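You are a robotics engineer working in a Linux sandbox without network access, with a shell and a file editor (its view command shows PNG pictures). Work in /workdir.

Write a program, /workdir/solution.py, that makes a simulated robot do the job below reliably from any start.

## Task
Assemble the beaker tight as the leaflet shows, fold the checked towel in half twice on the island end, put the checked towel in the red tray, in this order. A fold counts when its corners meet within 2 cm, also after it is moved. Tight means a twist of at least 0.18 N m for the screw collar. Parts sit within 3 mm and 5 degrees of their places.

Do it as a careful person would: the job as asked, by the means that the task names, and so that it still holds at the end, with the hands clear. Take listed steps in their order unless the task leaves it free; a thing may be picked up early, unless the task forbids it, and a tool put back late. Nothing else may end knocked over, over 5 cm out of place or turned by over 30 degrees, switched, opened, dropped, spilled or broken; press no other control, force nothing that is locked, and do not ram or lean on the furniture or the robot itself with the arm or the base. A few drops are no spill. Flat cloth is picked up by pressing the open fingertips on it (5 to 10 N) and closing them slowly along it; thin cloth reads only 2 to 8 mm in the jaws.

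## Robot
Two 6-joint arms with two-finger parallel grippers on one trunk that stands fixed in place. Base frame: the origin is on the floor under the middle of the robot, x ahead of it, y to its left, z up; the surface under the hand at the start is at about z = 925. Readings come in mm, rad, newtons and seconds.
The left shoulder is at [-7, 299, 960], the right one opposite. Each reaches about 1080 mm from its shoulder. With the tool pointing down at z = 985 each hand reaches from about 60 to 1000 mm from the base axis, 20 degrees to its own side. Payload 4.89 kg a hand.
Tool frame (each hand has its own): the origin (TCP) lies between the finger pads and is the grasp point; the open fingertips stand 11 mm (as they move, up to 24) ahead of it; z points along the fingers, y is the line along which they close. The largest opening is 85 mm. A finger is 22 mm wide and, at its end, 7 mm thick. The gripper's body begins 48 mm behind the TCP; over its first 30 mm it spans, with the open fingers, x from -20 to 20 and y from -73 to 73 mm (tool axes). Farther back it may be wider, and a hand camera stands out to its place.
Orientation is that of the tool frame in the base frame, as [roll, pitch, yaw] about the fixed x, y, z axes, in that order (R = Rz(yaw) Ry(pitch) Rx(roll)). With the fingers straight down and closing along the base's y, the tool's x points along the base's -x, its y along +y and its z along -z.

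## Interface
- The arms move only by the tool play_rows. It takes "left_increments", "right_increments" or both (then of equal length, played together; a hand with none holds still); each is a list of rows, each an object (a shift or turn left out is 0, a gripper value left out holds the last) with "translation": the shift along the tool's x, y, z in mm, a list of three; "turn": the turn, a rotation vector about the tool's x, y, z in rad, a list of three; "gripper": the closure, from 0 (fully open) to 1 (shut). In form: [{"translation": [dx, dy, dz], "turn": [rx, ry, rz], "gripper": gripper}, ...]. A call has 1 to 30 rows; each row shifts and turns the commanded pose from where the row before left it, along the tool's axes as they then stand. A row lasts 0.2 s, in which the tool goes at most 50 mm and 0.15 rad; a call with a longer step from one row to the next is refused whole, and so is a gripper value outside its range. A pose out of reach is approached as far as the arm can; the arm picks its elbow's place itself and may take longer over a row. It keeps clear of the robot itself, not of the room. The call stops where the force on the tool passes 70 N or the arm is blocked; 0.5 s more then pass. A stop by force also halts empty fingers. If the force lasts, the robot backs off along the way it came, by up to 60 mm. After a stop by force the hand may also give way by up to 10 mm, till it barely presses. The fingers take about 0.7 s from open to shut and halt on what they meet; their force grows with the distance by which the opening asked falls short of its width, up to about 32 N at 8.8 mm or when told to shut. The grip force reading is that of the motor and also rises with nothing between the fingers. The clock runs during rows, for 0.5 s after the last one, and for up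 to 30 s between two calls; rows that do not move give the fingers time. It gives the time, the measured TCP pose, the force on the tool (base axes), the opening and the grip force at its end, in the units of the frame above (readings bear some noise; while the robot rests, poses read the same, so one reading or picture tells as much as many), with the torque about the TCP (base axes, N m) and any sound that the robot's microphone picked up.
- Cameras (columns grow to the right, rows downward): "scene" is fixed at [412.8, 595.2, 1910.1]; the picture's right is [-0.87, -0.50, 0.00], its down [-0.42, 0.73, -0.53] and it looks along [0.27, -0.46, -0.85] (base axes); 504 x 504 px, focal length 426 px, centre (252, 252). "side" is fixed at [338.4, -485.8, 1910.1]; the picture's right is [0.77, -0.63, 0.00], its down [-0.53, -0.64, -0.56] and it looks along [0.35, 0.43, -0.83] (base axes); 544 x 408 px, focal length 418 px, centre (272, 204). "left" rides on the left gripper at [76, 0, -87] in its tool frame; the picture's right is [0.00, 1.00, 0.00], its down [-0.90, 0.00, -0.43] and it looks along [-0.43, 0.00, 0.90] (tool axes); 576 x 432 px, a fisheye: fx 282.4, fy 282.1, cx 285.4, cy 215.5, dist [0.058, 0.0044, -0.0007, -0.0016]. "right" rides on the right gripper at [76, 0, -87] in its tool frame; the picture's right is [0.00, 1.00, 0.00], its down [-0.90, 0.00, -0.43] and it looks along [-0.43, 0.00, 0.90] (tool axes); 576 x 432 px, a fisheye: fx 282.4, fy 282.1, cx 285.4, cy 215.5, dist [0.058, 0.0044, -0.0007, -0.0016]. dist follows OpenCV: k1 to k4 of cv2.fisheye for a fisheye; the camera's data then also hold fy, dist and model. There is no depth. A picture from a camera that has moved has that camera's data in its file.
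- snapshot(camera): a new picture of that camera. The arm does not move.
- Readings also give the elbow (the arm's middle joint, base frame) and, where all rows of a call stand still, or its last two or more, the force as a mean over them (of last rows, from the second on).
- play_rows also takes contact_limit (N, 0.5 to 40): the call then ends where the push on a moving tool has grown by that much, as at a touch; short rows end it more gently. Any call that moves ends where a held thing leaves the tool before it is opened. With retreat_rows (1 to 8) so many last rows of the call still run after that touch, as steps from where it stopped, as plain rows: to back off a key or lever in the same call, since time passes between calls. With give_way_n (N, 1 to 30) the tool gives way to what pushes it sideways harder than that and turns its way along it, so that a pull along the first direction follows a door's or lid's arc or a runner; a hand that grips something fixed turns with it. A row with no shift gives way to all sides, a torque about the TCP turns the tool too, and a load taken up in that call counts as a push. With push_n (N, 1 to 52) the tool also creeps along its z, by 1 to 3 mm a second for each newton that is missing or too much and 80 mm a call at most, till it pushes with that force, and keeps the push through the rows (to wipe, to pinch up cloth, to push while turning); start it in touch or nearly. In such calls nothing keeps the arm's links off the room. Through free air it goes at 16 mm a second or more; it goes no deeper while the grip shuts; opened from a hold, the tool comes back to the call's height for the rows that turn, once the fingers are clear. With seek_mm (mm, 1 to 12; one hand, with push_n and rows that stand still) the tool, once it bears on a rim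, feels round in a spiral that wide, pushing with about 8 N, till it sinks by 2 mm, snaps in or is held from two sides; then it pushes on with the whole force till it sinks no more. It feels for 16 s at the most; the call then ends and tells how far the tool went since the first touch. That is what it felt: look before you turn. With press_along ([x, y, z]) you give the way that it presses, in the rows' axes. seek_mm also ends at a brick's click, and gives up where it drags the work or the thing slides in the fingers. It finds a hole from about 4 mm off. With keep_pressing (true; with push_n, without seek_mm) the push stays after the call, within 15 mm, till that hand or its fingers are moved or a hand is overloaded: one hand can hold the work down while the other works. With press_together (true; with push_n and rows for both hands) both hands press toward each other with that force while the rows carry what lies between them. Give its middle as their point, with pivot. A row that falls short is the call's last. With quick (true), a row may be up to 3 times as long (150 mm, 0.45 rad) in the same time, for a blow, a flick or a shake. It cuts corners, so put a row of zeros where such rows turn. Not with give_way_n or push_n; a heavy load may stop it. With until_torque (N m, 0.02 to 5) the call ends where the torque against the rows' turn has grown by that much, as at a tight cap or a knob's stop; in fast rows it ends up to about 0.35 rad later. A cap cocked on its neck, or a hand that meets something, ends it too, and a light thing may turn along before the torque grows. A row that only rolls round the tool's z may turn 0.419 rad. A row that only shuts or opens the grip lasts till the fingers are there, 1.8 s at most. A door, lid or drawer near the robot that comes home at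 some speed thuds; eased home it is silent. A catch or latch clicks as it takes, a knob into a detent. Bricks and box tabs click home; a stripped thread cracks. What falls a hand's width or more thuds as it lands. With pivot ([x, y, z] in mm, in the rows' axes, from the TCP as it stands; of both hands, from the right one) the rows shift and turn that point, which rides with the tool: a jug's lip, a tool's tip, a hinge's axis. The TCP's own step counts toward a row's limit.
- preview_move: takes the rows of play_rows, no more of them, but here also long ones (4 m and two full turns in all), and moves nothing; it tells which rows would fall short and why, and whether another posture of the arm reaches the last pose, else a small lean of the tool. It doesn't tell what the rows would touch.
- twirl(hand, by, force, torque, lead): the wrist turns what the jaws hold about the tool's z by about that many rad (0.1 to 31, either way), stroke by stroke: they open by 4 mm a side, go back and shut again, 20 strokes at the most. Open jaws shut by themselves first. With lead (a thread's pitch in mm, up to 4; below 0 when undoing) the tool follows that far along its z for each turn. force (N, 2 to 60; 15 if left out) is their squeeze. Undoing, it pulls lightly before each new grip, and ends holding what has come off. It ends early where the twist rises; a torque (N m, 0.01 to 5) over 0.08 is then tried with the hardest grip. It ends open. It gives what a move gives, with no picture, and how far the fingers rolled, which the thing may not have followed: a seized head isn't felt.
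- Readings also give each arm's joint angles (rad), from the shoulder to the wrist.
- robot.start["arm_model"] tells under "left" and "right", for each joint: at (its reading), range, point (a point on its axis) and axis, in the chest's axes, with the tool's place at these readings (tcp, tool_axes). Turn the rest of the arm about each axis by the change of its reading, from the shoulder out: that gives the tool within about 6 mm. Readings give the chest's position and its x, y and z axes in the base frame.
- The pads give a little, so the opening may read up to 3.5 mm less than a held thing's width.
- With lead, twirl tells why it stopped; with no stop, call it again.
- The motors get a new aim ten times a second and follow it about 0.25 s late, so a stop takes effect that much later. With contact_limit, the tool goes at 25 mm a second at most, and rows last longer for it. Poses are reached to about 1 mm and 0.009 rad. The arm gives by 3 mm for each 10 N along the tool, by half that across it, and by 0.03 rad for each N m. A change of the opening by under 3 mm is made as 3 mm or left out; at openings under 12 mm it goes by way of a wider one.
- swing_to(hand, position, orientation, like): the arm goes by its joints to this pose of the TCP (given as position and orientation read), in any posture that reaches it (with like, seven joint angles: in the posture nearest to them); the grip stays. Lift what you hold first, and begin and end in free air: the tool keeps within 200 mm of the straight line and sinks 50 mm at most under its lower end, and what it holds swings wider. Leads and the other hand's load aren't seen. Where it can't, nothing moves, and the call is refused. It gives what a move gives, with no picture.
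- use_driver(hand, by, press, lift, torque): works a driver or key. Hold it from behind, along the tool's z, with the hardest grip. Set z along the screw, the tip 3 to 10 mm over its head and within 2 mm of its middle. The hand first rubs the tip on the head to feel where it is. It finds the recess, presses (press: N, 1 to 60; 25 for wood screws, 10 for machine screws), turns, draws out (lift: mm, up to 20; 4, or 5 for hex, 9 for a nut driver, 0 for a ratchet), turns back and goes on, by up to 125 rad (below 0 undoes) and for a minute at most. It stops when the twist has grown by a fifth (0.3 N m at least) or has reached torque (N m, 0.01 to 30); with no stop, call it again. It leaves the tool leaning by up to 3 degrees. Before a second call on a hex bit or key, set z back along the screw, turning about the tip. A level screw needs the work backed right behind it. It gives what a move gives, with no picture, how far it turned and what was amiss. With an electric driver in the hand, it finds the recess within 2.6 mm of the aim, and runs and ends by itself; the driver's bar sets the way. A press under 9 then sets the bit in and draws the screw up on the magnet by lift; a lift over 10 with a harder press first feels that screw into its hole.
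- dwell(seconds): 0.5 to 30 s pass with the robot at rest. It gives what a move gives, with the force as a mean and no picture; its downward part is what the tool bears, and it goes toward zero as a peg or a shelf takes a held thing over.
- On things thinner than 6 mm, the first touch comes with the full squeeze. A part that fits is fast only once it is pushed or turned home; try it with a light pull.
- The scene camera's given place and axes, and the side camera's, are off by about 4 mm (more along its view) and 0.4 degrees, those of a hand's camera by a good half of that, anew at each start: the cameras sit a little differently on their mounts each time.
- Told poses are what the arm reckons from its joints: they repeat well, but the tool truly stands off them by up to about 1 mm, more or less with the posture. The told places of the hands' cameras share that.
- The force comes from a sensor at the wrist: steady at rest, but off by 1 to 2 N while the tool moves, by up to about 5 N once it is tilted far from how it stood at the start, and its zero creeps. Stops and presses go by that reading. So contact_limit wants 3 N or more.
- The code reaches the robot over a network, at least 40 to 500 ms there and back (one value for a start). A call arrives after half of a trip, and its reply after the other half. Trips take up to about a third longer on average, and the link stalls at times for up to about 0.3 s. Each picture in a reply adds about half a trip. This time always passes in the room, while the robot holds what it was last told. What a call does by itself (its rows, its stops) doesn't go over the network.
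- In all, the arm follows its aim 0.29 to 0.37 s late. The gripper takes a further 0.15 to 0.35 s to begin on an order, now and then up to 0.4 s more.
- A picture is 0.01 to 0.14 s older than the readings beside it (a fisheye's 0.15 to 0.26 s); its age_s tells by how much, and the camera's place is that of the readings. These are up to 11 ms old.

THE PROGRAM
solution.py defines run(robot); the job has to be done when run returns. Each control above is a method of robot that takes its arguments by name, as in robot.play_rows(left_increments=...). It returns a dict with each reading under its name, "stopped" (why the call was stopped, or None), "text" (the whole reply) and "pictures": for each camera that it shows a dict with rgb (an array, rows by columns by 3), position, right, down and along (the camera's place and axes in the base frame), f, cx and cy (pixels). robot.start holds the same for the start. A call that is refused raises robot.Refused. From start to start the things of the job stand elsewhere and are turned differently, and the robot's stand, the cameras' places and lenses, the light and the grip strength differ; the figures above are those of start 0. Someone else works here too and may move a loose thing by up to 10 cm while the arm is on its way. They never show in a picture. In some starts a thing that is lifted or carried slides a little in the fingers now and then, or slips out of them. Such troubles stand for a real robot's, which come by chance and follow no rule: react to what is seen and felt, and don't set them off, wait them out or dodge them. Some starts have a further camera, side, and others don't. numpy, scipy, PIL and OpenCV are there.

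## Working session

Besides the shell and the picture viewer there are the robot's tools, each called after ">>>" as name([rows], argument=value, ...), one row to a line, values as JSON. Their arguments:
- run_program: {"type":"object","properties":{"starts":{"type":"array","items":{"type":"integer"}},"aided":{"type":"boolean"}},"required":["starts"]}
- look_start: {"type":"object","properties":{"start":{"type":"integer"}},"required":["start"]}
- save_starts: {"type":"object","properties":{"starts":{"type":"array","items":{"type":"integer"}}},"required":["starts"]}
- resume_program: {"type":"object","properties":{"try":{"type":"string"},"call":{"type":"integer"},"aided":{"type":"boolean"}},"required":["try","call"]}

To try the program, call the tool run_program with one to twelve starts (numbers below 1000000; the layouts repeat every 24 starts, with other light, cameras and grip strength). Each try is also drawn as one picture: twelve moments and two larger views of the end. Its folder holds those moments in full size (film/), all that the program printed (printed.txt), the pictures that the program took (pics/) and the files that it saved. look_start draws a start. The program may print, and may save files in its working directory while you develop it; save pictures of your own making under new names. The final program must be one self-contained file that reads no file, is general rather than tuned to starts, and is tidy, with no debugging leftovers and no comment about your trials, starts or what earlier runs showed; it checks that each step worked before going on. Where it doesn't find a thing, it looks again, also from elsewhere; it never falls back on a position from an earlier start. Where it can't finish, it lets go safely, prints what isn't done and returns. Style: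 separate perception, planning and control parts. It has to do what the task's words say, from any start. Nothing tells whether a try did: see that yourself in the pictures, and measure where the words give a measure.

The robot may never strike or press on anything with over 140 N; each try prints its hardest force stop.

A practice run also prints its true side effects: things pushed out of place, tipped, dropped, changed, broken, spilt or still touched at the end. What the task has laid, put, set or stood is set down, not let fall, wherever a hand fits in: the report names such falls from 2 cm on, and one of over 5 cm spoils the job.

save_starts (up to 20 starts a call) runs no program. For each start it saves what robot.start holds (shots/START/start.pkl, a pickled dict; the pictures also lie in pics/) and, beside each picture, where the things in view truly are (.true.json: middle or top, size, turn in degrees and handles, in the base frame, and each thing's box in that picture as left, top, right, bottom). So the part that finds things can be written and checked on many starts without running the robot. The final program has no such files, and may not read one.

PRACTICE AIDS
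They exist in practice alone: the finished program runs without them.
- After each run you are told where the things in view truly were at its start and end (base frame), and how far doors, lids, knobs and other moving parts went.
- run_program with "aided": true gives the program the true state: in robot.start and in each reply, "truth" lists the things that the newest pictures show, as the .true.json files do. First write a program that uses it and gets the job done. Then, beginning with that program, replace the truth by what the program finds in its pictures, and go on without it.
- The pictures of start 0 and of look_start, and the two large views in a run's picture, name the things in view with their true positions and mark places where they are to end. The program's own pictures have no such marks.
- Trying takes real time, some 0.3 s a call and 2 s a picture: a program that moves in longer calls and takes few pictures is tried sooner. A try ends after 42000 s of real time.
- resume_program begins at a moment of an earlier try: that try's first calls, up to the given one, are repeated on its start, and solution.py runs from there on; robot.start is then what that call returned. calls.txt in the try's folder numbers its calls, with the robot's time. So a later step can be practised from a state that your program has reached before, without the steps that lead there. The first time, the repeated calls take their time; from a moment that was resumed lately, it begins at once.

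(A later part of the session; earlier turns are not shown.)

```bash
cd /workdir && cat dev/src/c2_folds.py && cat dev/src/e_job.py && cat dev/sum.py
```

```text
def tips_at(point, height, inward, side, lean=0.0):
    """The tool pose with the shut fingertips at a height over a point, closing along inward.

    The camera is on the left (side 1) or the right (side -1) as seen along inward; a lean lowers the outer finger.
    """
    left = np.cross(Z, inward)
    R = turned(-lean * left) @ np.c_[side * left, np.cross(-Z, side * left), -Z]
    return Pose(at_height(point, TABLE + height) - tip_ahead(0) * R[:, 2], R)


@dataclass
class Pinch:
    """Where a hand takes the towel: by an edge, so far along it from a corner, with the outer finger just outside."""
    corner: np.ndarray
    inward: np.ndarray
    along: np.ndarray
    inset: float
    side: int
    opening: float
    layers: int

    def __post_init__(self):
        self.thickness = 0.5 + 0.6 * self.layers

    @property
    def taken(self):
        """How much cloth lies between the fingers."""
        return self.opening - 4

    @property
    def point(self):
        return self.corner + self.inset * self.along + self.taken * self.inward

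    def pose(self, height, ahead=0.0):
        return tips_at(self.point + ahead * self.inward, height, self.inward, self.side)

    def astride(self, height, opening=None):
        """The pose with the inner fingertip over the point, and the outer one lower by the cloth's thickness."""
        opening = opening or self.opening
        R = tips_at(self.point, 0, self.inward, self.side, self.thickness / max(opening, 30)).R
        inner = R @ [0, np.sign(R[:, 1] @ self.inward) * opening / 2, tip_ahead(self.opening)]
        return Pose(at_height(self.point, TABLE + height) - inner, R)


def rising(length):
    """The first half of a fold's arc as (way, height) pairs, for so long a run of cloth from the fingers."""
    return length * np.array([(0.04, 0.19), (0.22, 0.36), (0.5, 0.444)])


def landing(length, height):
    """The second half of the arc, the way counted from its end."""
    return [(-0.225 * length, 0.265 * length), (-15, height + 18), (0, height)]


STACK_DIAGONAL = norm(TOWEL_SIZE) / 2
OVERHANG = 40.0


def edge_place(centre, edge):
    """Where the folded towel's middle is to lie, so that a corner stands out over the island's edge."""
    return np.array([edge + STACK_DIAGONAL / 2 - OVERHANG, np.clip(centre[1], -60, 5), TABLE])


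def sliding(start, goal, turn):
    """Tool poses that take the folded towel from one place to another; it is turned before it nears the edge."""
    between = goal + min(max(start[0] - goal[0], 0), 60) * X
    poses = []
    for a, b, yaws in ((start, between, (-turn / 2, turn / 2)), (between, goal, (turn / 2, turn / 2))):
        count = int(max(norm(b - a) / 9, abs(yaws[1] - yaws[0]) / 0.08)) + 2
        poses += [Pose(at_height(place, TABLE + tip_ahead(WIDEST)), pointing_down(yaw))
                  for place, yaw in zip(np.linspace(a, b, count), np.linspace(*yaws, count))]
    return poses


def by_faces(tip, yaw, pitch, opening=0.0):
    """The tool pose with the lower fingertip at a place, and the fingers pitched forward, one over the other."""
    R = pointing_down(yaw, pitch) @ turned(-np.pi / 2 * Z)
    return Pose(tip - R @ [0, -np.sign(R[:, 1] @ heading(yaw)) * opening / 2, tip_ahead(opening)], R)


class Transfer:
    """The way of the folded towel into the tray. It hangs by its four corners, and is laid down along its diagonal."""

    LIFTING = [(0, 0.13, 0.96), (0.3, 0.62, 0.7), (0.7, 1.0, 0.35), (0.85, 1.3, 0.35)]
    LAYING = [(1, 1.3, 0.35), (1, 1.07, 0.35), (0.845, 0.94, 0.35),
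              (0.44, 0.64, 0.47), (0.1, 0.29, 0.47), (0, 0.055, 0.47)]

    def __init__(self, hold, corner):
        self.hold, self.inset = hold, norm((hold - corner)[:2])
        self.length = STACK_DIAGONAL - self.inset

    def poses(self, stages, foot, yaw, arm):
        """Tool poses for stages of a way, a height (both as shares of the hanging length) and a least pitch."""
        poses = []
        for way, height, pitch in stages:
            tip = at_height(foot, TABLE) + self.length * (way * heading(yaw) + height * Z)
            options = [by_faces(tip, yaw, more) for more in np.arange(pitch, 1.3, 0.1)]
            poses.append(next((pose for pose in options if arm.solve(pose, 0.08) is not None), None))
        if None in poses:
            raise Trouble('a place for the towel is out of reach')
        return poses

    def lifting(self, arm):
        return self.poses(self.LIFTING, self.hold, 0.0, arm)

    def laying(self, tray, arm):
        along = long_axis(tray)
        yaw = np.arctan2(along[1], along[0]) - np.arctan2(*TOWEL_SIZE)
        foot = tray.centre - (STACK_DIAGONAL / 2 - self.inset) * heading(yaw) + 5 * along
        return self.poses(self.LAYING, foot, yaw + 0.06, arm)


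# ======================================================================================================
# The job
# ======================================================================================================

def attempt(step, otherwise):
    """Do a step; where it fails, print what is left undone. Tells whether it worked."""
    try:
        step()
    except Exception as trouble:
        print(f'Not done: {otherwise} ({trouble}).')
        return False
    return True


def run(robot):
    rig, scene = Rig(robot), Scene()
    assembler, folder = Assembler(rig.right, scene), Folder(rig, scene)
    if not attempt(rig.calibrate, 'the beaker and the towel are untouched'):
        return
    if not attempt(assembler.assemble, 'the beaker is not assembled'):
        attempt(assembler.abandon, 'a part of the beaker is not put down')
    if not attempt(folder.finish, 'the towel is not folded twice and in the tray'):
        attempt(folder.put_back, 'the towel is not put down')
    attempt(folder.stand_clear, 'the hands are not parked')
"""sum.py NNN : short summary of full runs"""
import sys, glob, re
for d in sorted(glob.glob(f'/workdir/runs/{sys.argv[1]}_start*'), key=lambda d: int(d.split('start')[1])):
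    L = open(d + '/log.txt').read().splitlines(); out = []
    for l in L:
        n = l[:4].strip(); t = l[12:].strip()
        if 'TROUBLE' in l or 'CRASH' in l or 'Error' in l: out.append(f'[{n} {t[:90]}]')
        elif t.startswith('!!') and 'heard' not in t and 'push on' not in t and 'torque' not in t and 'touch' not in t: out.append(f'({n} {t[3:75]})')
        elif t.startswith('survey folds'): out.append('f' + t.split()[2])
        elif t.startswith('true') and 'max' in t: m = re.search(r'd03 (\d+) d12 (\d+) max (\d+) top (\d+)', t); out.append('/'.join(m.groups()[1:]))
        elif t.startswith('pinch'): out.append('p' + ','.join(re.findall(r'(?:left|right) ([\d.]+)', t)))
        elif t.startswith('faces'): out.append('F' + t.split()[1])
        elif t.startswith('end;'): out.append(t)
    print(d.split('/')[-1], *out)
```

```bash
cd /workdir; python dev/sum.py 080 | cut -c1-420; python dev/sum.py 079 | cut -c1-420
```

```text
080_start62 f0 300/508/939 p3.20,3.50 f1 13/419/937 p7.20 f2 7/9/940 (365 stopped in row 3 (left hand): the held thing left the tool; the commande) F6.40 f2 177/251/989 [485 TROUBLE in survey the towel lies crumpled] end; real s 1476.22
080_start63 f0 300/509/939 p3.20,3.50 f1 13/418/937 p6.80 f2 4/9/942 F7.20 f2 2/5/946 end; real s 1535.61
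080_start64 f0 300/509/938 p3.60,3.60 f1 13/417/937 p7.20 f2 5/8/941 (399 stopped in row 3 (left hand): the held thing left the tool; the commande) F5.20 f2 9/11/945 end; real s 1454.22
080_start65 f0 300/509/939 p3.80,3.10 f1 11/416/936 p5.90 f2 5/7/942 F5.20 f2 4/8/945 end; real s 1206.42
080_start66 (98 stopped in row 7 (right hand): the held thing left the tool; the command) [98 TROUBLE in fit a move was stopped: stopped in row 7 (right hand): the held thing left the ] [100 TROUBLE in fetch the handle ring has slipped] [174 TROUBLE in fetch the handle ring is not to be found] [248 TROUBLE in fetch the handle ring is not to be found] [322 TROUBLE in fetch the handle ring is not to be found] [396 TROU
080_start67 (37 stopped in row 6 (right hand): the held thing left the tool; the command) [37 TROUBLE in put_down a move was stopped: stopped in row 6 (right hand): the held thing left] [39 TROUBLE in fetch the cup has slipped] [206 TROUBLE in fit a move was stopped: stopped in row 10 (right hand): the held thing left the] [208 TROUBLE in fetch the screw collar has slipped] [350 TROUBLE in put_down a move was stopped
080_start68 f0 300/509/939 p3.50,2.90 f1 10/420/935 p6.40 f2 5/8/941 F6.40 f2 4/7/946 end; real s 1200.48
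080_start69 f0 300/508/939 p4.50,3.60 f1 11/419/936 p8.10 f2 16/23/942 (372 stopped in row 3 (left hand): the held thing left the tool; the commande) F7.20 f2 11/23/947 end; real s 1194.33
080_start70 [29 TROUBLE in take the fingers have missed the cup] [113 TROUBLE in take the fingers have missed the handle ring] [137 TROUBLE in take the handle ring has slipped] f0 299/509/939 p3.60,4.50 f1 13/418/937 p6.70 f2 6/9/941 F4.80 f2 10/12/945 end; real s 1389.31
080_start71 (38 stopped in row 7 (right hand): the held thing left the tool; the command) [38 TROUBLE in put_down a move was stopped: stopped in row 7 (right hand): the held thing left] (41 stopped in row 10 (right hand): the held thing left the tool; the comman) [45 TROUBLE in fetch the cup has slipped] [123 TROUBLE in take the fingers have missed the handle ring] f0 300/509/939 p3.10,3.70 f1 12/417/939 p6.10 f2 13/
080_start100 [114 TROUBLE in fit the handle ring does not go onto the cup] [164 TROUBLE in take the fingers have missed the handle ring] [188 TROUBLE in take the handle ring has slipped] [282 TROUBLE in take the fingers have missed the spout] f0 300/509/938 p3.30,3.50 f1 14/417/939 p7.70 f2 10/12/943 (596 stopped in row 17 (left hand): the held thing left the tool; the command) F4.40 f2 5/8/944 end; real s 1634.43
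080_start104 [31 TROUBLE in take the fingers have missed the cup] [127 TROUBLE in fit the cup keeps moving] f0 300/508/939 p3.60,3.60 f1 11/419/935 p7.60 f2 9/10/940 F6.80 f2 9/13/945 end; real s 1458.15
079_start16 (38 stopped in row 5 (right hand): the held thing left the tool; the command) [38 TROUBLE in put_down a move was stopped: stopped in row 5 (right hand): the held thing left] [44 TROUBLE in fetch the cup has slipped] [58 TROUBLE in take the fingers have missed the cup] [113 TROUBLE in put_down a move was stopped: stopped in row 23 (right hand): the held thing lef] [194 TROUBLE in fit the handle ring does n
079_start18 f0 300/508/939 p3.70,3.30 f1 11/417/936 p6.70 f2 4/11/946 (386 stopped in row 3 (left hand): the held thing left the tool; the commande) F6.70 f2 4/7/947 end; real s 1320.29
079_start38 [125 TROUBLE in take the fingers have missed the spout] f0 300/508/939 p3.50,3.80 f1 6/417/932 p6.60 f2 6/10/940 (430 stopped in row 17 (left hand): the held thing left the tool; the command) F5.90 f2 7/11/945 end; real s 1337.20
079_start39 [159 TROUBLE in take the fingers have missed the spout] f0 300/509/939 p3.20,3.60 f1 13/418/937 p5.10 f2 5/9/941 (448 stopped in row 3 (left hand): the held thing left the tool; the commande) F5.10 f2 8/12/945 end; real s 1572.43
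079_start40 f0 300/509/938 p3.10,4.30 f1 8/419/933 p5.10 f2 6/7/940 F6.60 f2 8/10/945 end; real s 1331.48
079_start41 f0 300/508/939 p3.60,3.60 f1 13/418/938 p7.20 f2 5/10/944 (376 stopped in row 3 (left hand): the held thing left the tool; the commande) F6.80 f2 6/10/947 end; real s 1341.38
079_start42 (37 stopped in row 6 (right hand): the held thing left the tool; the command) [37 TROUBLE in put_down a move was stopped: stopped in row 6 (right hand): the held thing left] [39 TROUBLE in fetch the cup has slipped] f0 300/509/939 p4.40,3.70 f1 6/420/932 p6.70 f2 4/7/941 (444 stopped in row 3 (left hand): the held thing left the tool; the commande) F5.20 f2 5/12/945 end; real s 1403.18
079_start43 f0 300/509/939 p2.40,3.60 f1 16/419/940 p8.10 f2 5/8/942 F6.30 f2 9/12/946 end; real s 1277.49
079_start44 [31 TROUBLE in take the fingers have missed the cup] f0 300/509/939 p3.60,3.60 f1 12/416/937 p6.40 f2 6/9/940 (396 stopped in row 3 (left hand): the held thing left the tool; the commande) F6.40 f2 9/13/945 end; real s 1481.79
079_start45 f0 300/509/939 p3.20,4.00 f1 13/417/938 p6.80 f2 5/9/942 F4.30 f2 7/11/944 end; real s 1292.57
079_start46 f0 299/509/939 p2.90,3.60 f1 13/417/938 p6.50 f2 13/15/943 F6.50 f2 6/9/946 end; real s 1380.26
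079_start47 f0 300/508/939 p3.10,3.10 f1 13/417/938 p7.10 f2 7/8/941 (361 stopped in row 3 (left hand): the held thing left the tool; the commande) (373 stopped in row 17 (left hand): the held thing left the tool; the command) F4.70 f2 7/10/945 end; real s 1389.90
```

```bash
cd /workdir && cat dev/debug.py | head -150; cat dev/src/d0_hand.py
```

```text
# ---- development hooks (not part of the final program)
import pickle, time, traceback, functools, os
np.set_printoptions(precision=1, suppress=True, linewidth=200)
_LOG = open('log.txt', 'w'); _T = {}; _STATE = {'n': 0, 'rig': None, 'scene': None}; _CHECK = {}
_NAMES = {'cup': 'beaker cup', 'handle ring': 'handle ring', 'spout': 'spout', 'screw collar': 'screw collar', 'cover': 'spout cover'}
def _fmt(a):
    if isinstance(a, (float, np.floating)): return f'{a:.2f}'
    if isinstance(a, Pose): return f'{a.p} tilt {np.degrees(angle_between(a.axis, Z)):.0f}'
    if isinstance(a, Shape): return a.name
    if isinstance(a, Cloth): return f'{a.corners[:, :2].round().astype(int).tolist()} size {a.size} fill {a.fill:.2f} stray {a.stray:.0f} whole {a.whole}'
    if isinstance(a, Quad): return f'{a.corners[:, :2].round().astype(int).tolist()}'
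    if isinstance(a, (tuple, list)): return '(' + ', '.join(_fmt(x) for x in a[:6]) + ')'
    if isinstance(a, Hand): return a.side
    if isinstance(a, (View, Grip)): return type(a).__name__
    return str(a)[:160]
def DEBUG(*a):
    rig = _STATE['rig']
    print(f"{_STATE['n']:4} {rig.reading['time'] if rig else 0:6.1f}", *[_fmt(x) for x in a], file=_LOG, flush=True)
def _err(shape, pose):
    t = _T.get(_NAMES.get(shape.name))
    if not t or pose is None: return ''
    return f"err {pose([0, 0, -27 if shape is RING else -shape.height / 2]) - t['centre']} truetilt {t['tilt']}"
class _Spy:
    def __init__(s, robot): s.robot, s.start, s.Refused = robot, robot.start, robot.Refused
    def __getattr__(s, name):
        def call(**k):
            r = getattr(s.robot, name)(**k); _STATE['n'] += 1
            if name == 'snapshot':
                for t in r.get('truth') or []: _T[t['name']] = t
            else:
                heard = [l for l in r['text'].splitlines() if l.startswith('heard')]
                stop = r['stopped'] if r['stopped'] and 'as much as was asked' not in r['stopped'] else ''
                if heard or stop: DEBUG('  !!', stop[:90], *heard)
                if k.get('push_n', 0) > 30 and not k['right_increments'][0] == {}: DEBUG('    twist', r['right_moment'][2], 'z', r['right_position'][2])
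            return r
        return call
def _wrap(cls, name, after=None):
    f = getattr(cls, name, None)
    if f is None: return
    @functools.wraps(f)
    def g(s, *a, **k):
        try: r = f(s, *a, **k)
        except Trouble as e:
            if not getattr(e, 'told', 0): DEBUG('TROUBLE in', name, e); e.told = 1
            raise
        if after: after(s, r, *a, **k)
        else: DEBUG(name, *a, '->', r)
        return r
    setattr(cls, name, g)
_SHAPES = {s.name: s for s in (CUP, RING, SPOUT, COLLAR, COVER, POST)}
def _plain(a):
    if isinstance(a, Shape): return ('@Shape', a.name)
    if isinstance(a, (Pose, Quad)): return ('@obj', type(a).__name__, _plain(vars(a)))
    if isinstance(a, dict): return ('@dict', [(_plain(k), _plain(v)) for k, v in a.items()])
    if isinstance(a, list): return [_plain(x) for x in a]
    return a
def _back(a):
    if isinstance(a, tuple) and a and isinstance(a[0], str):
        if a[0] == '@Shape': return _SHAPES[a[1]]
        if a[0] == '@obj': return globals()[a[1]](**_back(a[2]))
        if a[0] == '@dict': return {_back(k): _back(v) for k, v in a[1]}
    return [_back(x) for x in a] if isinstance(a, list) else a
def CHECK(tag):
    rig = _STATE['rig']
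    _CHECK[_STATE['n']] = _plain(dict(scene=vars(_STATE['scene']), start={k: v for k, v in _STATE['start'].items() if k not in ('pictures', 'truth')},
                                      hands={h.side: [h.mount, h.cast] for h in (rig.left, rig.right)}))
    pickle.dump(_CHECK, open('check.pkl', 'wb')); DEBUG('== CHECK', tag)
def RESUME(robot, folder=None, n=None):
    """dev/resume.txt: try folder and call number"""
    if folder is None: folder, n = open('/workdir/dev/resume.txt').read().split()
    checks = pickle.load(open(f'/workdir/runs/{folder}/check.pkl', 'rb'))
    state = _back(checks[max(k for k in checks if k <= int(n))])
    now, robot.start = robot.start, state['start']
    rig, scene = Rig(robot), Scene()
    rig.reading = now; _STATE['n'] = int(n); vars(scene).update(state['scene'])
    for h in (rig.left, rig.right): h.mount, h.cast = state['hands'][h.side]
    return rig, scene
def _hook(cls, key):
    init = cls.__init__
    def g(s, *a):
        init(s, *a); _STATE[key] = s
        if key == 'rig': _STATE['start'] = a[0].start
    cls.__init__ = g
_hook(Rig, 'rig'); _hook(Scene, 'scene')
_VIEWS = []
def _looked(s, v):
    v.n = _STATE['n']
    _VIEWS.append(dict(n=v.n, side=s.side, tool=(v.tool.p, v.tool.R), opening=s.opening, mount=None if s.mount is None else (s.mount.p, s.mount.R), cast=s.cast, truth=dict(_T)))
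_wrap(Hand, 'look', _looked)
def _found(tag):
    def log(s, fits, *a, **k):
        r = _STATE['scene'].likeliest(s.shape, fits)
        DEBUG(tag, s.shape, *r, r[0] and _STATE['scene'].merit(s.shape, *r), _err(s.shape, r[0]))
    return log
_wrap(Finder, 'search', _found('  search')); _wrap(Finder, 'follow', _found('  follow'))
_wrap(Finder, 'support', lambda s, r, p: DEBUG('  support', s.shape, r, _err(s.shape, p)))
_wrap(Finder, 'refine_held', lambda s, r, p, tool, *a, **k: DEBUG('  held', s.shape, r[1], 'moved', tool.R.T @ (r[0](s.shape.middle) - p(s.shape.middle)), np.degrees(tool.R.T @ rotvec(r[0].R @ p.R.T)), _err(s.shape, r[0])))
_settled = Finder.settled
def _settled_log(s, pose):
    import sys
    r = _settled(s, pose)
    if sys._getframe(1).f_code.co_name == 'sits': DEBUG('  sits', s.shape, r[1], 'off', r[0].p - pose.p, 'tilt', np.degrees(angle_between(r[0].axis, Z)), _err(s.shape, r[0]))
    return r
Finder.settled = _settled_log
_wrap(Handler, 'take', lambda s, r, shape, *a, **k: DEBUG('take', shape, 'opening', s.hand.opening, 'lean', np.degrees(angle_between(s.hand.pose.axis, -Z)), 'Fz', s.hand.read('ft_force')[2]))
_wrap(Handler, 'release', lambda s, r: DEBUG('  released; Fz', s.hand.read('ft_force')[2]))
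_wrap(Handler, 'fetch', lambda *a: None)
_wrap(Handler, 'put_down', lambda s, r, t: DEBUG('put down', t))
_wrap(Handler, 'lower_onto', lambda s, r, *a, **k: DEBUG('  lowered', r))
for _n in ('survey', 'stand_cup_aside', 'fit', 'tighten', 'close_cover'):
    _wrap(Assembler, _n, lambda s, r, *a, _n=_n: CHECK(_n + ' ' + ' '.join(map(_fmt, a))))
if 'Folder' in globals(): exec(open('/workdir/dev/debug_towel.py').read())
_attempt = attempt
def attempt(step, otherwise):
    def logged():
        try: step()
        except Exception: DEBUG('FAILED', otherwise); traceback.print_exc(file=_LOG); raise
    return _attempt(logged, otherwise)
_run = run
def run(robot):
    t0 = time.time()
    try: _run(_Spy(robot))
    except Exception: DEBUG('CRASH'); traceback.print_exc(file=_LOG); print(traceback.format_exc().splitlines()[-1])
    DEBUG('end; real s', time.time() - t0)
    pickle.dump(_VIEWS, open('views.pkl', 'wb'))

# ======================================================================================================
# Control
# ======================================================================================================

STILL = {}


def closure(opening):
    return float(np.clip(1 - opening / WIDEST, 0, 1))


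def rows_along(poses):
    return [{'translation': (a.R.T @ (b.p - a.p)).tolist(), 'turn': rotvec(a.R.T @ b.R).tolist()}
            for a, b in zip(poses, poses[1:])]


class Rig:
    """The robot: both hands, and its latest readings."""

    def __init__(self, robot):
        self.robot, self.reading, self.sounds = robot, robot.start, ''
        self.left, self.right = Hand(self, 'left'), Hand(self, 'right')

    def calibrate(self):
        self.left.calibrate(Pose(np.array([430.0, 330, 1230]), pointing_down(0, 0.15)))
        self.right.calibrate(Pose(np.array([470.0, -330, 1230]), pointing_down(0, 0.15)))

    def play(self, rows, **options):
        """Play rows, given by hand. Tells whether they ran to their end."""
        for first in range(0, max(map(len, rows.values())), 30):
            chunks = {hand.side + '_increments': some[first:first + 30] for hand, some in rows.items()}
            try:
                self.reading = self.robot.play_rows(**chunks, **options)
            except self.robot.Refused as refusal:
                raise Trouble(f'a move was refused: {refusal}') from refusal
            self.sounds += ' '.join(line for line in self.reading['text'].splitlines() if line.startswith('heard'))
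            if self.reading['stopped']:
                return False
        return True

    def follow(self, ways, step=45.0, **options):
        """Take hands through equally long lists of poses, in straight lines and in time with each other."""
        paths = {hand: [hand.pose] for hand in ways}
        for goals in zip(*ways.values()):
            legs = [(path[-1], goal) for path, goal in zip(paths.values(), goals)]
            count = max(max(norm(b.p - a.p) / step, norm(rotvec(a.R.T @ b.R)) / 0.12) for a, b in legs) // 1 + 1
            for path, (a, b) in zip(paths.values(), legs):
                path += [a.toward(b, share) for share in np.arange(1, count + 1) / count]
        return self.play({hand: rows_along(path) + [STILL] for hand, path in paths.items()}, **options)

    def set_openings(self, hands, opening):
        self.play({hand: [{'gripper': closure(opening)}] for hand in hands})


class Hand:
    """One arm with its gripper and its camera."""

    def __init__(self, rig, side):
        self.rig, self.side, self.arm = rig, side, ArmModel(rig.reading, side)
        self.mount = self.cast = None

    def read(self, name):
        return np.array(self.rig.reading[f'{self.side}_{name}'], float)

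    @property
    def pose(self):
        return Pose(self.read('position'), Rotation.from_euler('xyz', self.read('orientation')).as_matrix())

    @property
    def opening(self):
        return float(self.read('grip_width'))

    @property
    def joints(self):
        return self.read('joint angles')[self.arm.used]

    def tipping(self, way):
        """How much more the fingertip on that side bears than the other one."""
        moment = 1000 * self.read('moment') - np.cross(tip_ahead(self.opening) * self.pose.axis, self.read('ft_force'))
        return float(moment @ np.cross(way, Z)) / (self.opening / 2 + 3)

    def play(self, rows, **options):
        return self.rig.play({self: rows}, **options)

    def move(self, *poses, step=45.0, **options):
        return self.rig.follow({self: poses}, step, **options)

    def rise(self, distance):
        return self.move(self.pose.shifted(distance * Z), step=20)

    def trim(self, goal):
        """Take up what a move has left over."""
        for _ in range(3):
            if norm(goal.p - self.pose.p) > 0.3 or norm(rotvec(goal.R.T @ self.pose.R)) > 0.004:
                self.move(goal)

    def travel(self, goal, height=0.0, step=45.0):
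        """Go to a pose by way of a height, turning the way that the joints allow and coming down slowly."""
        start, ends = self.pose, (self.joints, self.arm.solve(goal, 0.05))
        if ends[1] is None:
            raise Trouble('a pose is out of reach')
        first, last = (at_height(pose.p, max(pose.p[2], height)) for pose in (start, goal))
        while last[2] > goal.p[2] and self.arm.solve(Pose(last, goal.R), 0.05) is None:
            last = last + 15 * unit(at_height(self.arm.points[0] - last, 0))
        turning = np.abs(ends[1] - ends[0])[[0, -1]].sum() + angle_between(start.axis, goal.axis)
        shares = np.linspace(0, 1, int(max(norm(last - first) / step, turning / 0.13)) + 2)
        turns = [Rotation.from_matrix(self.arm.forward(ends[0] + s * (ends[1] - ends[0]))[0].R) for s in shares]
        across = [Pose(first + s * (last - first), R.as_matrix()) for s, R in zip(shares[1:-1], turns[1:-1])]
        count = int(norm(last - goal.p) / (18 if lean_of(goal) < 0.7 else 10)) + 2
        down = [Pose(place, goal.R) for place in np.linspace(last, goal.p, count)]
        if not self.move(Pose(first, start.R), *across, *down, step=step):
            raise Trouble('a move was stopped: ' + self.rig.reading['stopped'])

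    def go(self, goal, obstacles, carried=None, step=45.0, least=0.0):
        """Travel to a pose over whatever stands in the way; carried are the points of a load, in the tool frame."""
        bodies = [hand_points(self.opening), WRIST] + ([] if carried is None else [carried])
        self.travel(goal, max(least, *(cruising_height(self.pose, goal, body, obstacles) for body in bodies)), step)

    def press(self, force, count=6):
        """Press straight down, for so many rows. The push stays on until the next one changes it."""
        self.play([STILL] * count, push_n=force, press_along=list(self.pose.R.T @ -Z))

    def ease(self):
        self.press(1, 8)

    def set_opening(self, opening):
        self.rig.set_openings([self], opening)

    def look(self):
        self.play([STILL])
        picture = self.rig.robot.snapshot(camera=self.side)['pictures'][self.side]
        return View(picture, self.pose, self.opening, self.mount, self.cast)

    def calibrate(self, goal):
        """Learn the camera's mounting and colours, over the bare island."""
        self.set_opening(WIDEST)
        for back in (0, 40, 80):
            self.travel(goal.shifted(-back * X), self.pose.p[2])
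            view = self.look()
            mount, support = calibrate(view)
            if support > 0.6:
                self.mount, self.cast = mount, view.cast
                return
        raise Trouble(f'the {self.side} camera does not show its fingers')
```

```bash
cd /workdir && ls dev/*.py; cat dev/debug_towel.py; for f in dev/x[1-6].py; do echo "--- $f"; head -20 $f; done; grep -n -A40 "survey folds 1" runs/080_start69/log.txt | cut -c1-260 | head -60
```

```text
dev/ba.py
dev/base0.py
dev/cam.py
dev/collect_body.py
dev/crop.py
dev/debug.py
dev/debug_towel.py
dev/ed.py
dev/final_073.py
dev/lab.py
dev/lab2.py
dev/lib.py
dev/m.py
dev/pics.py
dev/pv.py
dev/sum.py
dev/t1.py
dev/t10.py
dev/t11.py
dev/t12.py
dev/t13.py
dev/t14.py
dev/t15.py
dev/t16.py
dev/t17.py
dev/t18.py
dev/t19.py
dev/t2.py
dev/t3.py
dev/t30.py
dev/t31.py
dev/t32.py
dev/t33.py
dev/t34.py
dev/t35.py
dev/t36.py
dev/t37.py
dev/t38.py
dev/t39.py
dev/t4.py
dev/t40.py
dev/t41.py
dev/t42.py
dev/t43.py
dev/t44.py
dev/t45.py
dev/t46.py
dev/t47.py
dev/t48.py
dev/t49.py
dev/t5.py
dev/t6.py
dev/t7.py
dev/t8.py
dev/t9.py
dev/tz.py
dev/x1.py
dev/x2.py
dev/x3.py
dev/x4.py
dev/x5.py
dev/x6.py
dev/x7.py
dev/xb.py
dev/xr.py
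dev/xt.py
dev/xt2.py
dev/xt3.py
dev/zoom.py
def _towel():
    t = _T.get('checked towel')
    if not t: return ''
    C = np.array(t['own_corners']); d = lambda a, b: round(float(norm(C[a] - C[b])))
    return f"true {C[3].round().astype(int).tolist()} {(C[:3] - C[3]).round().astype(int).tolist()} d03 {d(0,3)} d12 {d(1,2)} max {max(d(a, b) for a in range(4) for b in range(4))} top {t['top_z']}"
_wrap(Folder, 'survey', lambda s, r, *a, **k: (DEBUG('survey folds', r.folds, r, r.corners[0, 2] - TABLE), DEBUG('   ', _towel()), CHECK('towel')))
_wrap(Folder, 'pinch', lambda s, r, p, *a, **k: DEBUG('pinch', *[x for h in p for x in (h, h.opening, h.pose(24 * Z) - TABLE * Z)]))
_wrap(Folder, 'carry', lambda s, r, p, *a, **k: DEBUG('  carry', *[x for h in p for x in (h.opening, h.pose(24 * Z) - TABLE * Z)]))
for _n in ('fold_away', 'fold_across', 'lay_in_tray'): _wrap(Folder, _n, lambda *a, **k: None)
_wrap(Folder, 'locate_edge', lambda s, r: DEBUG('edge', s.edge))
_wrap(Folder, 'slide', lambda s, r, p: DEBUG('  slide', p[0].p, p[-1].p))
_wrap(Folder, 'bring_to_edge', lambda s, r, t: DEBUG('at edge', s.edge, r, _towel()))
_wrap(Folder, 'take_by_faces', lambda s, r, c: DEBUG('faces', s.rig.left.opening, s.rig.left.read('ft_force')))
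_find_towel = find_towel
def find_towel(views, *a, **k):
    r = _find_towel(views, *a, **k)
    if len(views) == 1: DEBUG('  towel', r and r.folds, r)
    return r
_find_corner = find_corner
def find_corner(views, corner, *a):
    r = _find_corner(views, corner, *a)
    t = _T.get('checked towel'); near = ''
    if t and r is not None:
        C = np.array(t['own_corners']); near = (r - C[np.argmin(norm(C - r) + 3 * C[:, 2])])
    DEBUG('  corner', corner[:2], '->', None if r is None else r[:2], 'err', near); return r
_find_tray = find_tray
def find_tray(*a):
    r = _find_tray(*a); t = _T.get('red tray')
    DEBUG('  tray', r and r.size, 'err', r and t and (r.centre - t['centre'])[:2]); return r
--- dev/x1.py

def run(robot):
    import pickle
    start = pickle.load(open('/workdir/shots/0/start.pkl', 'rb'))
    now = robot.start
    robot.start = start
    rig = Rig(robot); rig.reading = now
    hand = rig.right
    def truth():
        hand.look(); t = _T
        DEBUG('   truth', *[(k[:8], t[k]['centre'], t[k]['yaw'], t[k]['foot_top_z'][1]) for k in ('beaker cup', 'handle ring', 'screw collar')])
    top = np.array([436.3, -403.5, 1045.5])
    truth()
    for stroke in range(3):
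        bearing = np.arctan2(*(top - hand.arm.points[0])[1::-1])
        tool = Pose(top + (tip_ahead(53) - 5.5) * Z, pointing_down(bearing + 2.2))
        hand.set_opening(68)
        hand.travel(tool.shifted(25 * Z), hand.pose.p[2])
        hand.trim(tool)
        hand.set_opening(0)
--- dev/x2.py

def wobbling(seat, depth, high, tilt=0.1):
    level = seat.shifted(high * Z); rim = level.p - depth * Z
    about = lambda axis: Pose(rim, turned(axis)) @ Pose(-rim) @ level
    return [about(tilt * min(k / 3, 1, (27 - k) / 3) * heading(k * np.pi / 6)) for k in range(1, 28)]

def run(robot):
    rig, scene = RESUME(robot)
    job = Assembler(rig.right, scene); hand = job.hand
    for shape in (COLLAR, COVER):
        job.fetch(shape)
        trials = [(o, m) for o in ([1.5, 0, 0], [0, -1.8, 0], [-1.5, 0, 0], [0, 1.8, 0], [1.8, 1.8, 0]) for m in ('wobble', 'hook')]
        for off, method in trials:
            seat = job.aim(shape).shifted(np.array(off, float))
            hand.trim(job.tool_for(seat).shifted((job.ENTRY[shape] + 3) * Z))
            high = job.lower_onto(seat, -3)
            if high > 4:
                if method == 'wobble':
                    hand.move(*map(job.tool_for, wobbling(seat, MOUTHS[shape][1], high - 1.5)))
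                    s2 = seat
--- dev/x3.py

def run(robot):
    """pinch trials on the twice folded towel; pops one line of dev/queue.txt"""
    import fcntl
    with open('/workdir/dev/queue.txt', 'r+') as f:
        lines = f.read().splitlines(); line = lines[0]
        f.seek(0); f.truncate(); f.write('\n'.join(lines[1:]) + '\n')
    folder, n, spec = line.split(None, 2)
    P = eval('dict(' + spec + ')')
    rig, scene = RESUME(robot, folder, n)
    DEBUG(line)
    job, hand = Folder(rig, scene), rig.left
    hand.look()
    C = np.array(_T['checked towel']['own_corners']); DEBUG(_towel())
    if 'iron' in P:
        hand = rig.right; job.park(rig.left); hand.set_opening(0)
        k = C[:, 2].argmax(); mid = np.array(_T['checked towel']['centre'])
        for back, force, rows in P['iron']:
            spot = C[k] + back * np.sign(mid - C[k]) * [1, 1, 0]
--- dev/x4.py

def run(robot):
    """from a resumed state: finish the towel; pops 'folder call [python]' from dev/queue.txt"""
    import fcntl
    with open('/workdir/dev/queue.txt', 'r+') as f:
        lines = f.read().splitlines(); line = lines[0]
        f.seek(0); f.truncate(); f.write('\n'.join(lines[1:]) + '\n')
    folder, n, *code = line.split(None, 2)
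    rig, scene = RESUME(robot, folder, n)
    job = Folder(rig, scene)
    rig.left.look(); job.around = np.array(_T['checked towel']['centre'])
    if code: exec(code[0], globals(), locals())
    try: job.finish()
    finally: print(_towel())
--- dev/x5.py

def run(robot):
    """free-form towel trials; pops 'folder call code' from dev/queue.txt"""
    import fcntl
    with open('/workdir/dev/queue.txt', 'r+') as f:
        lines = f.read().splitlines(); line = lines[0]
        f.seek(0); f.truncate(); f.write('\n'.join(lines[1:]) + '\n')
    folder, n, code = line.split(None, 2)
    rig, scene = RESUME(robot, folder, n)
    DEBUG(line)
    G = globals(); G.update(rig=rig, scene=scene, job=Folder(rig, scene))
    exec(open('/workdir/dev/lab.py').read(), G)
    exec(code, G)
--- dev/x6.py

def run(robot):
    """free-form beaker trials; pops 'folder call code' from dev/queue.txt"""
    import fcntl
    with open('/workdir/dev/queue.txt', 'r+') as f:
        lines = f.read().splitlines(); line = lines[0]
        f.seek(0); f.truncate(); f.write('\n'.join(lines[1:]) + '\n')
    folder, n, code = line.split(None, 2)
    rig, scene = RESUME(robot, folder, n)
    DEBUG(line)
    G = globals(); G.update(rig=rig, scene=scene, job=Assembler(rig.right, scene))
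    exec(open('/workdir/dev/lab2.py').read(), G)
    exec(code, G)
110: 318  571.9 survey folds 1 [[425, -198], [574, -200], [570, 218], [423, 215]] size [148.4 415.2] fill 1.00 stray 0 whole True 7.00
111- 318  571.9     true [570, 217, 926] [[-1, 2, 5], [2, -413, 10], [4, -417, 0]] d03 5 d12 11 max 419 top 936.0
112- 318  571.9 == CHECK towel
113- 324  584.0   corner [ 574.2 -200. ] -> [ 576.2 -200. ] err [2.2 0.  6. ]
114- 330  595.0 pinch left 8.10 [ 505.6 -156.7    2.9]
115- 331  597.0   carry 6.30 [ 504.7 -162.7   34.3]
116- 332  599.3   carry 6.30 [ 505.3 -224.3   34.3]
117- 333  604.7   carry 6.30 [505.4 -37.  164.2]
118- 335  605.6   corner [574.2 147.3] -> [578.2 141.3] err [-0.8 -0.7  6. ]
119- 336  611.4   carry 6.30 [508.9  88.6  12.9]
120- 347  633.2   tray [303.  210.9] err [-6.4 -3.4]
121- 347  633.2 survey folds 2 [[425, -68], [584, -68], [581, 144], [434, 143]] size [153.1 211.3] fill 0.98 stray 1 whole True 7.00
122- 347  633.2     true [579, 143, 926] [[0, 1, 4], [-9, -5, 5], [-4, -16, 16]] d03 4 d12 16 max 23 top 942.0
123- 347  633.2 == CHECK towel
124- 360  659.4 edge 270.91
125- 364  671.1   towel 2 [[431, -69], [586, -72], [571, 142], [431, 142]] size [147.5 212.7] fill 0.98 stray 1 whole True
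126- 372  688.6   !! stopped in row 3 (left hand): the held thing left the tool; the commanded pose is now the 
127- 372  689.8   slide [504.5  36.  935.5] [359.5   5.  935.5]
128- 376  695.0   towel 2 [[308, -117], [488, -7], [411, 128], [237, 4]] size [212.5 148.2] fill 0.97 stray 2 whole False
129- 376  695.0 at edge 271.50 [237.    3.8 933. ] true [235, 12, 914] [[-3, -1, 4], [6, -4, 8], [12, 4, 22]] d03 5 d12 17 max 25 top 941.0
130- 385  721.6 faces 7.20 [-0.2  0.3  4.5]
131- 386  723.3   carry 5.70 [268.5   4.7  27.6]
132- 387  729.4   carry 5.70 [460.9   2.4 291.2]
133- 390  736.9   tray [294. 210.] err [-1. -1.]
134- 392  746.8   carry 6.30 [639.3 383.6  14.9]
135- 406  773.0   tray [292.9 211.9] err [ 2.2 -2.8]
136- 409  776.9   towel 2 [[590, 272], [802, 254], [818, 400], [607, 420]] size [212.2 148.1] fill 1.00 stray 0 whole True
137- 409  776.9 survey folds 2 [[590, 272], [802, 254], [818, 400], [607, 420]] size [212.2 148.1] fill 1.00 stray 0 whole True 11.00
138- 409  776.9     true [606, 422, 930] [[1, -2, 2], [7, -12, 3], [16, -13, 10]] d03 3 d12 11 max 23 top 947.0
139- 409  776.9 == CHECK towel
140- 409  776.9 end; real s 1194.33
```

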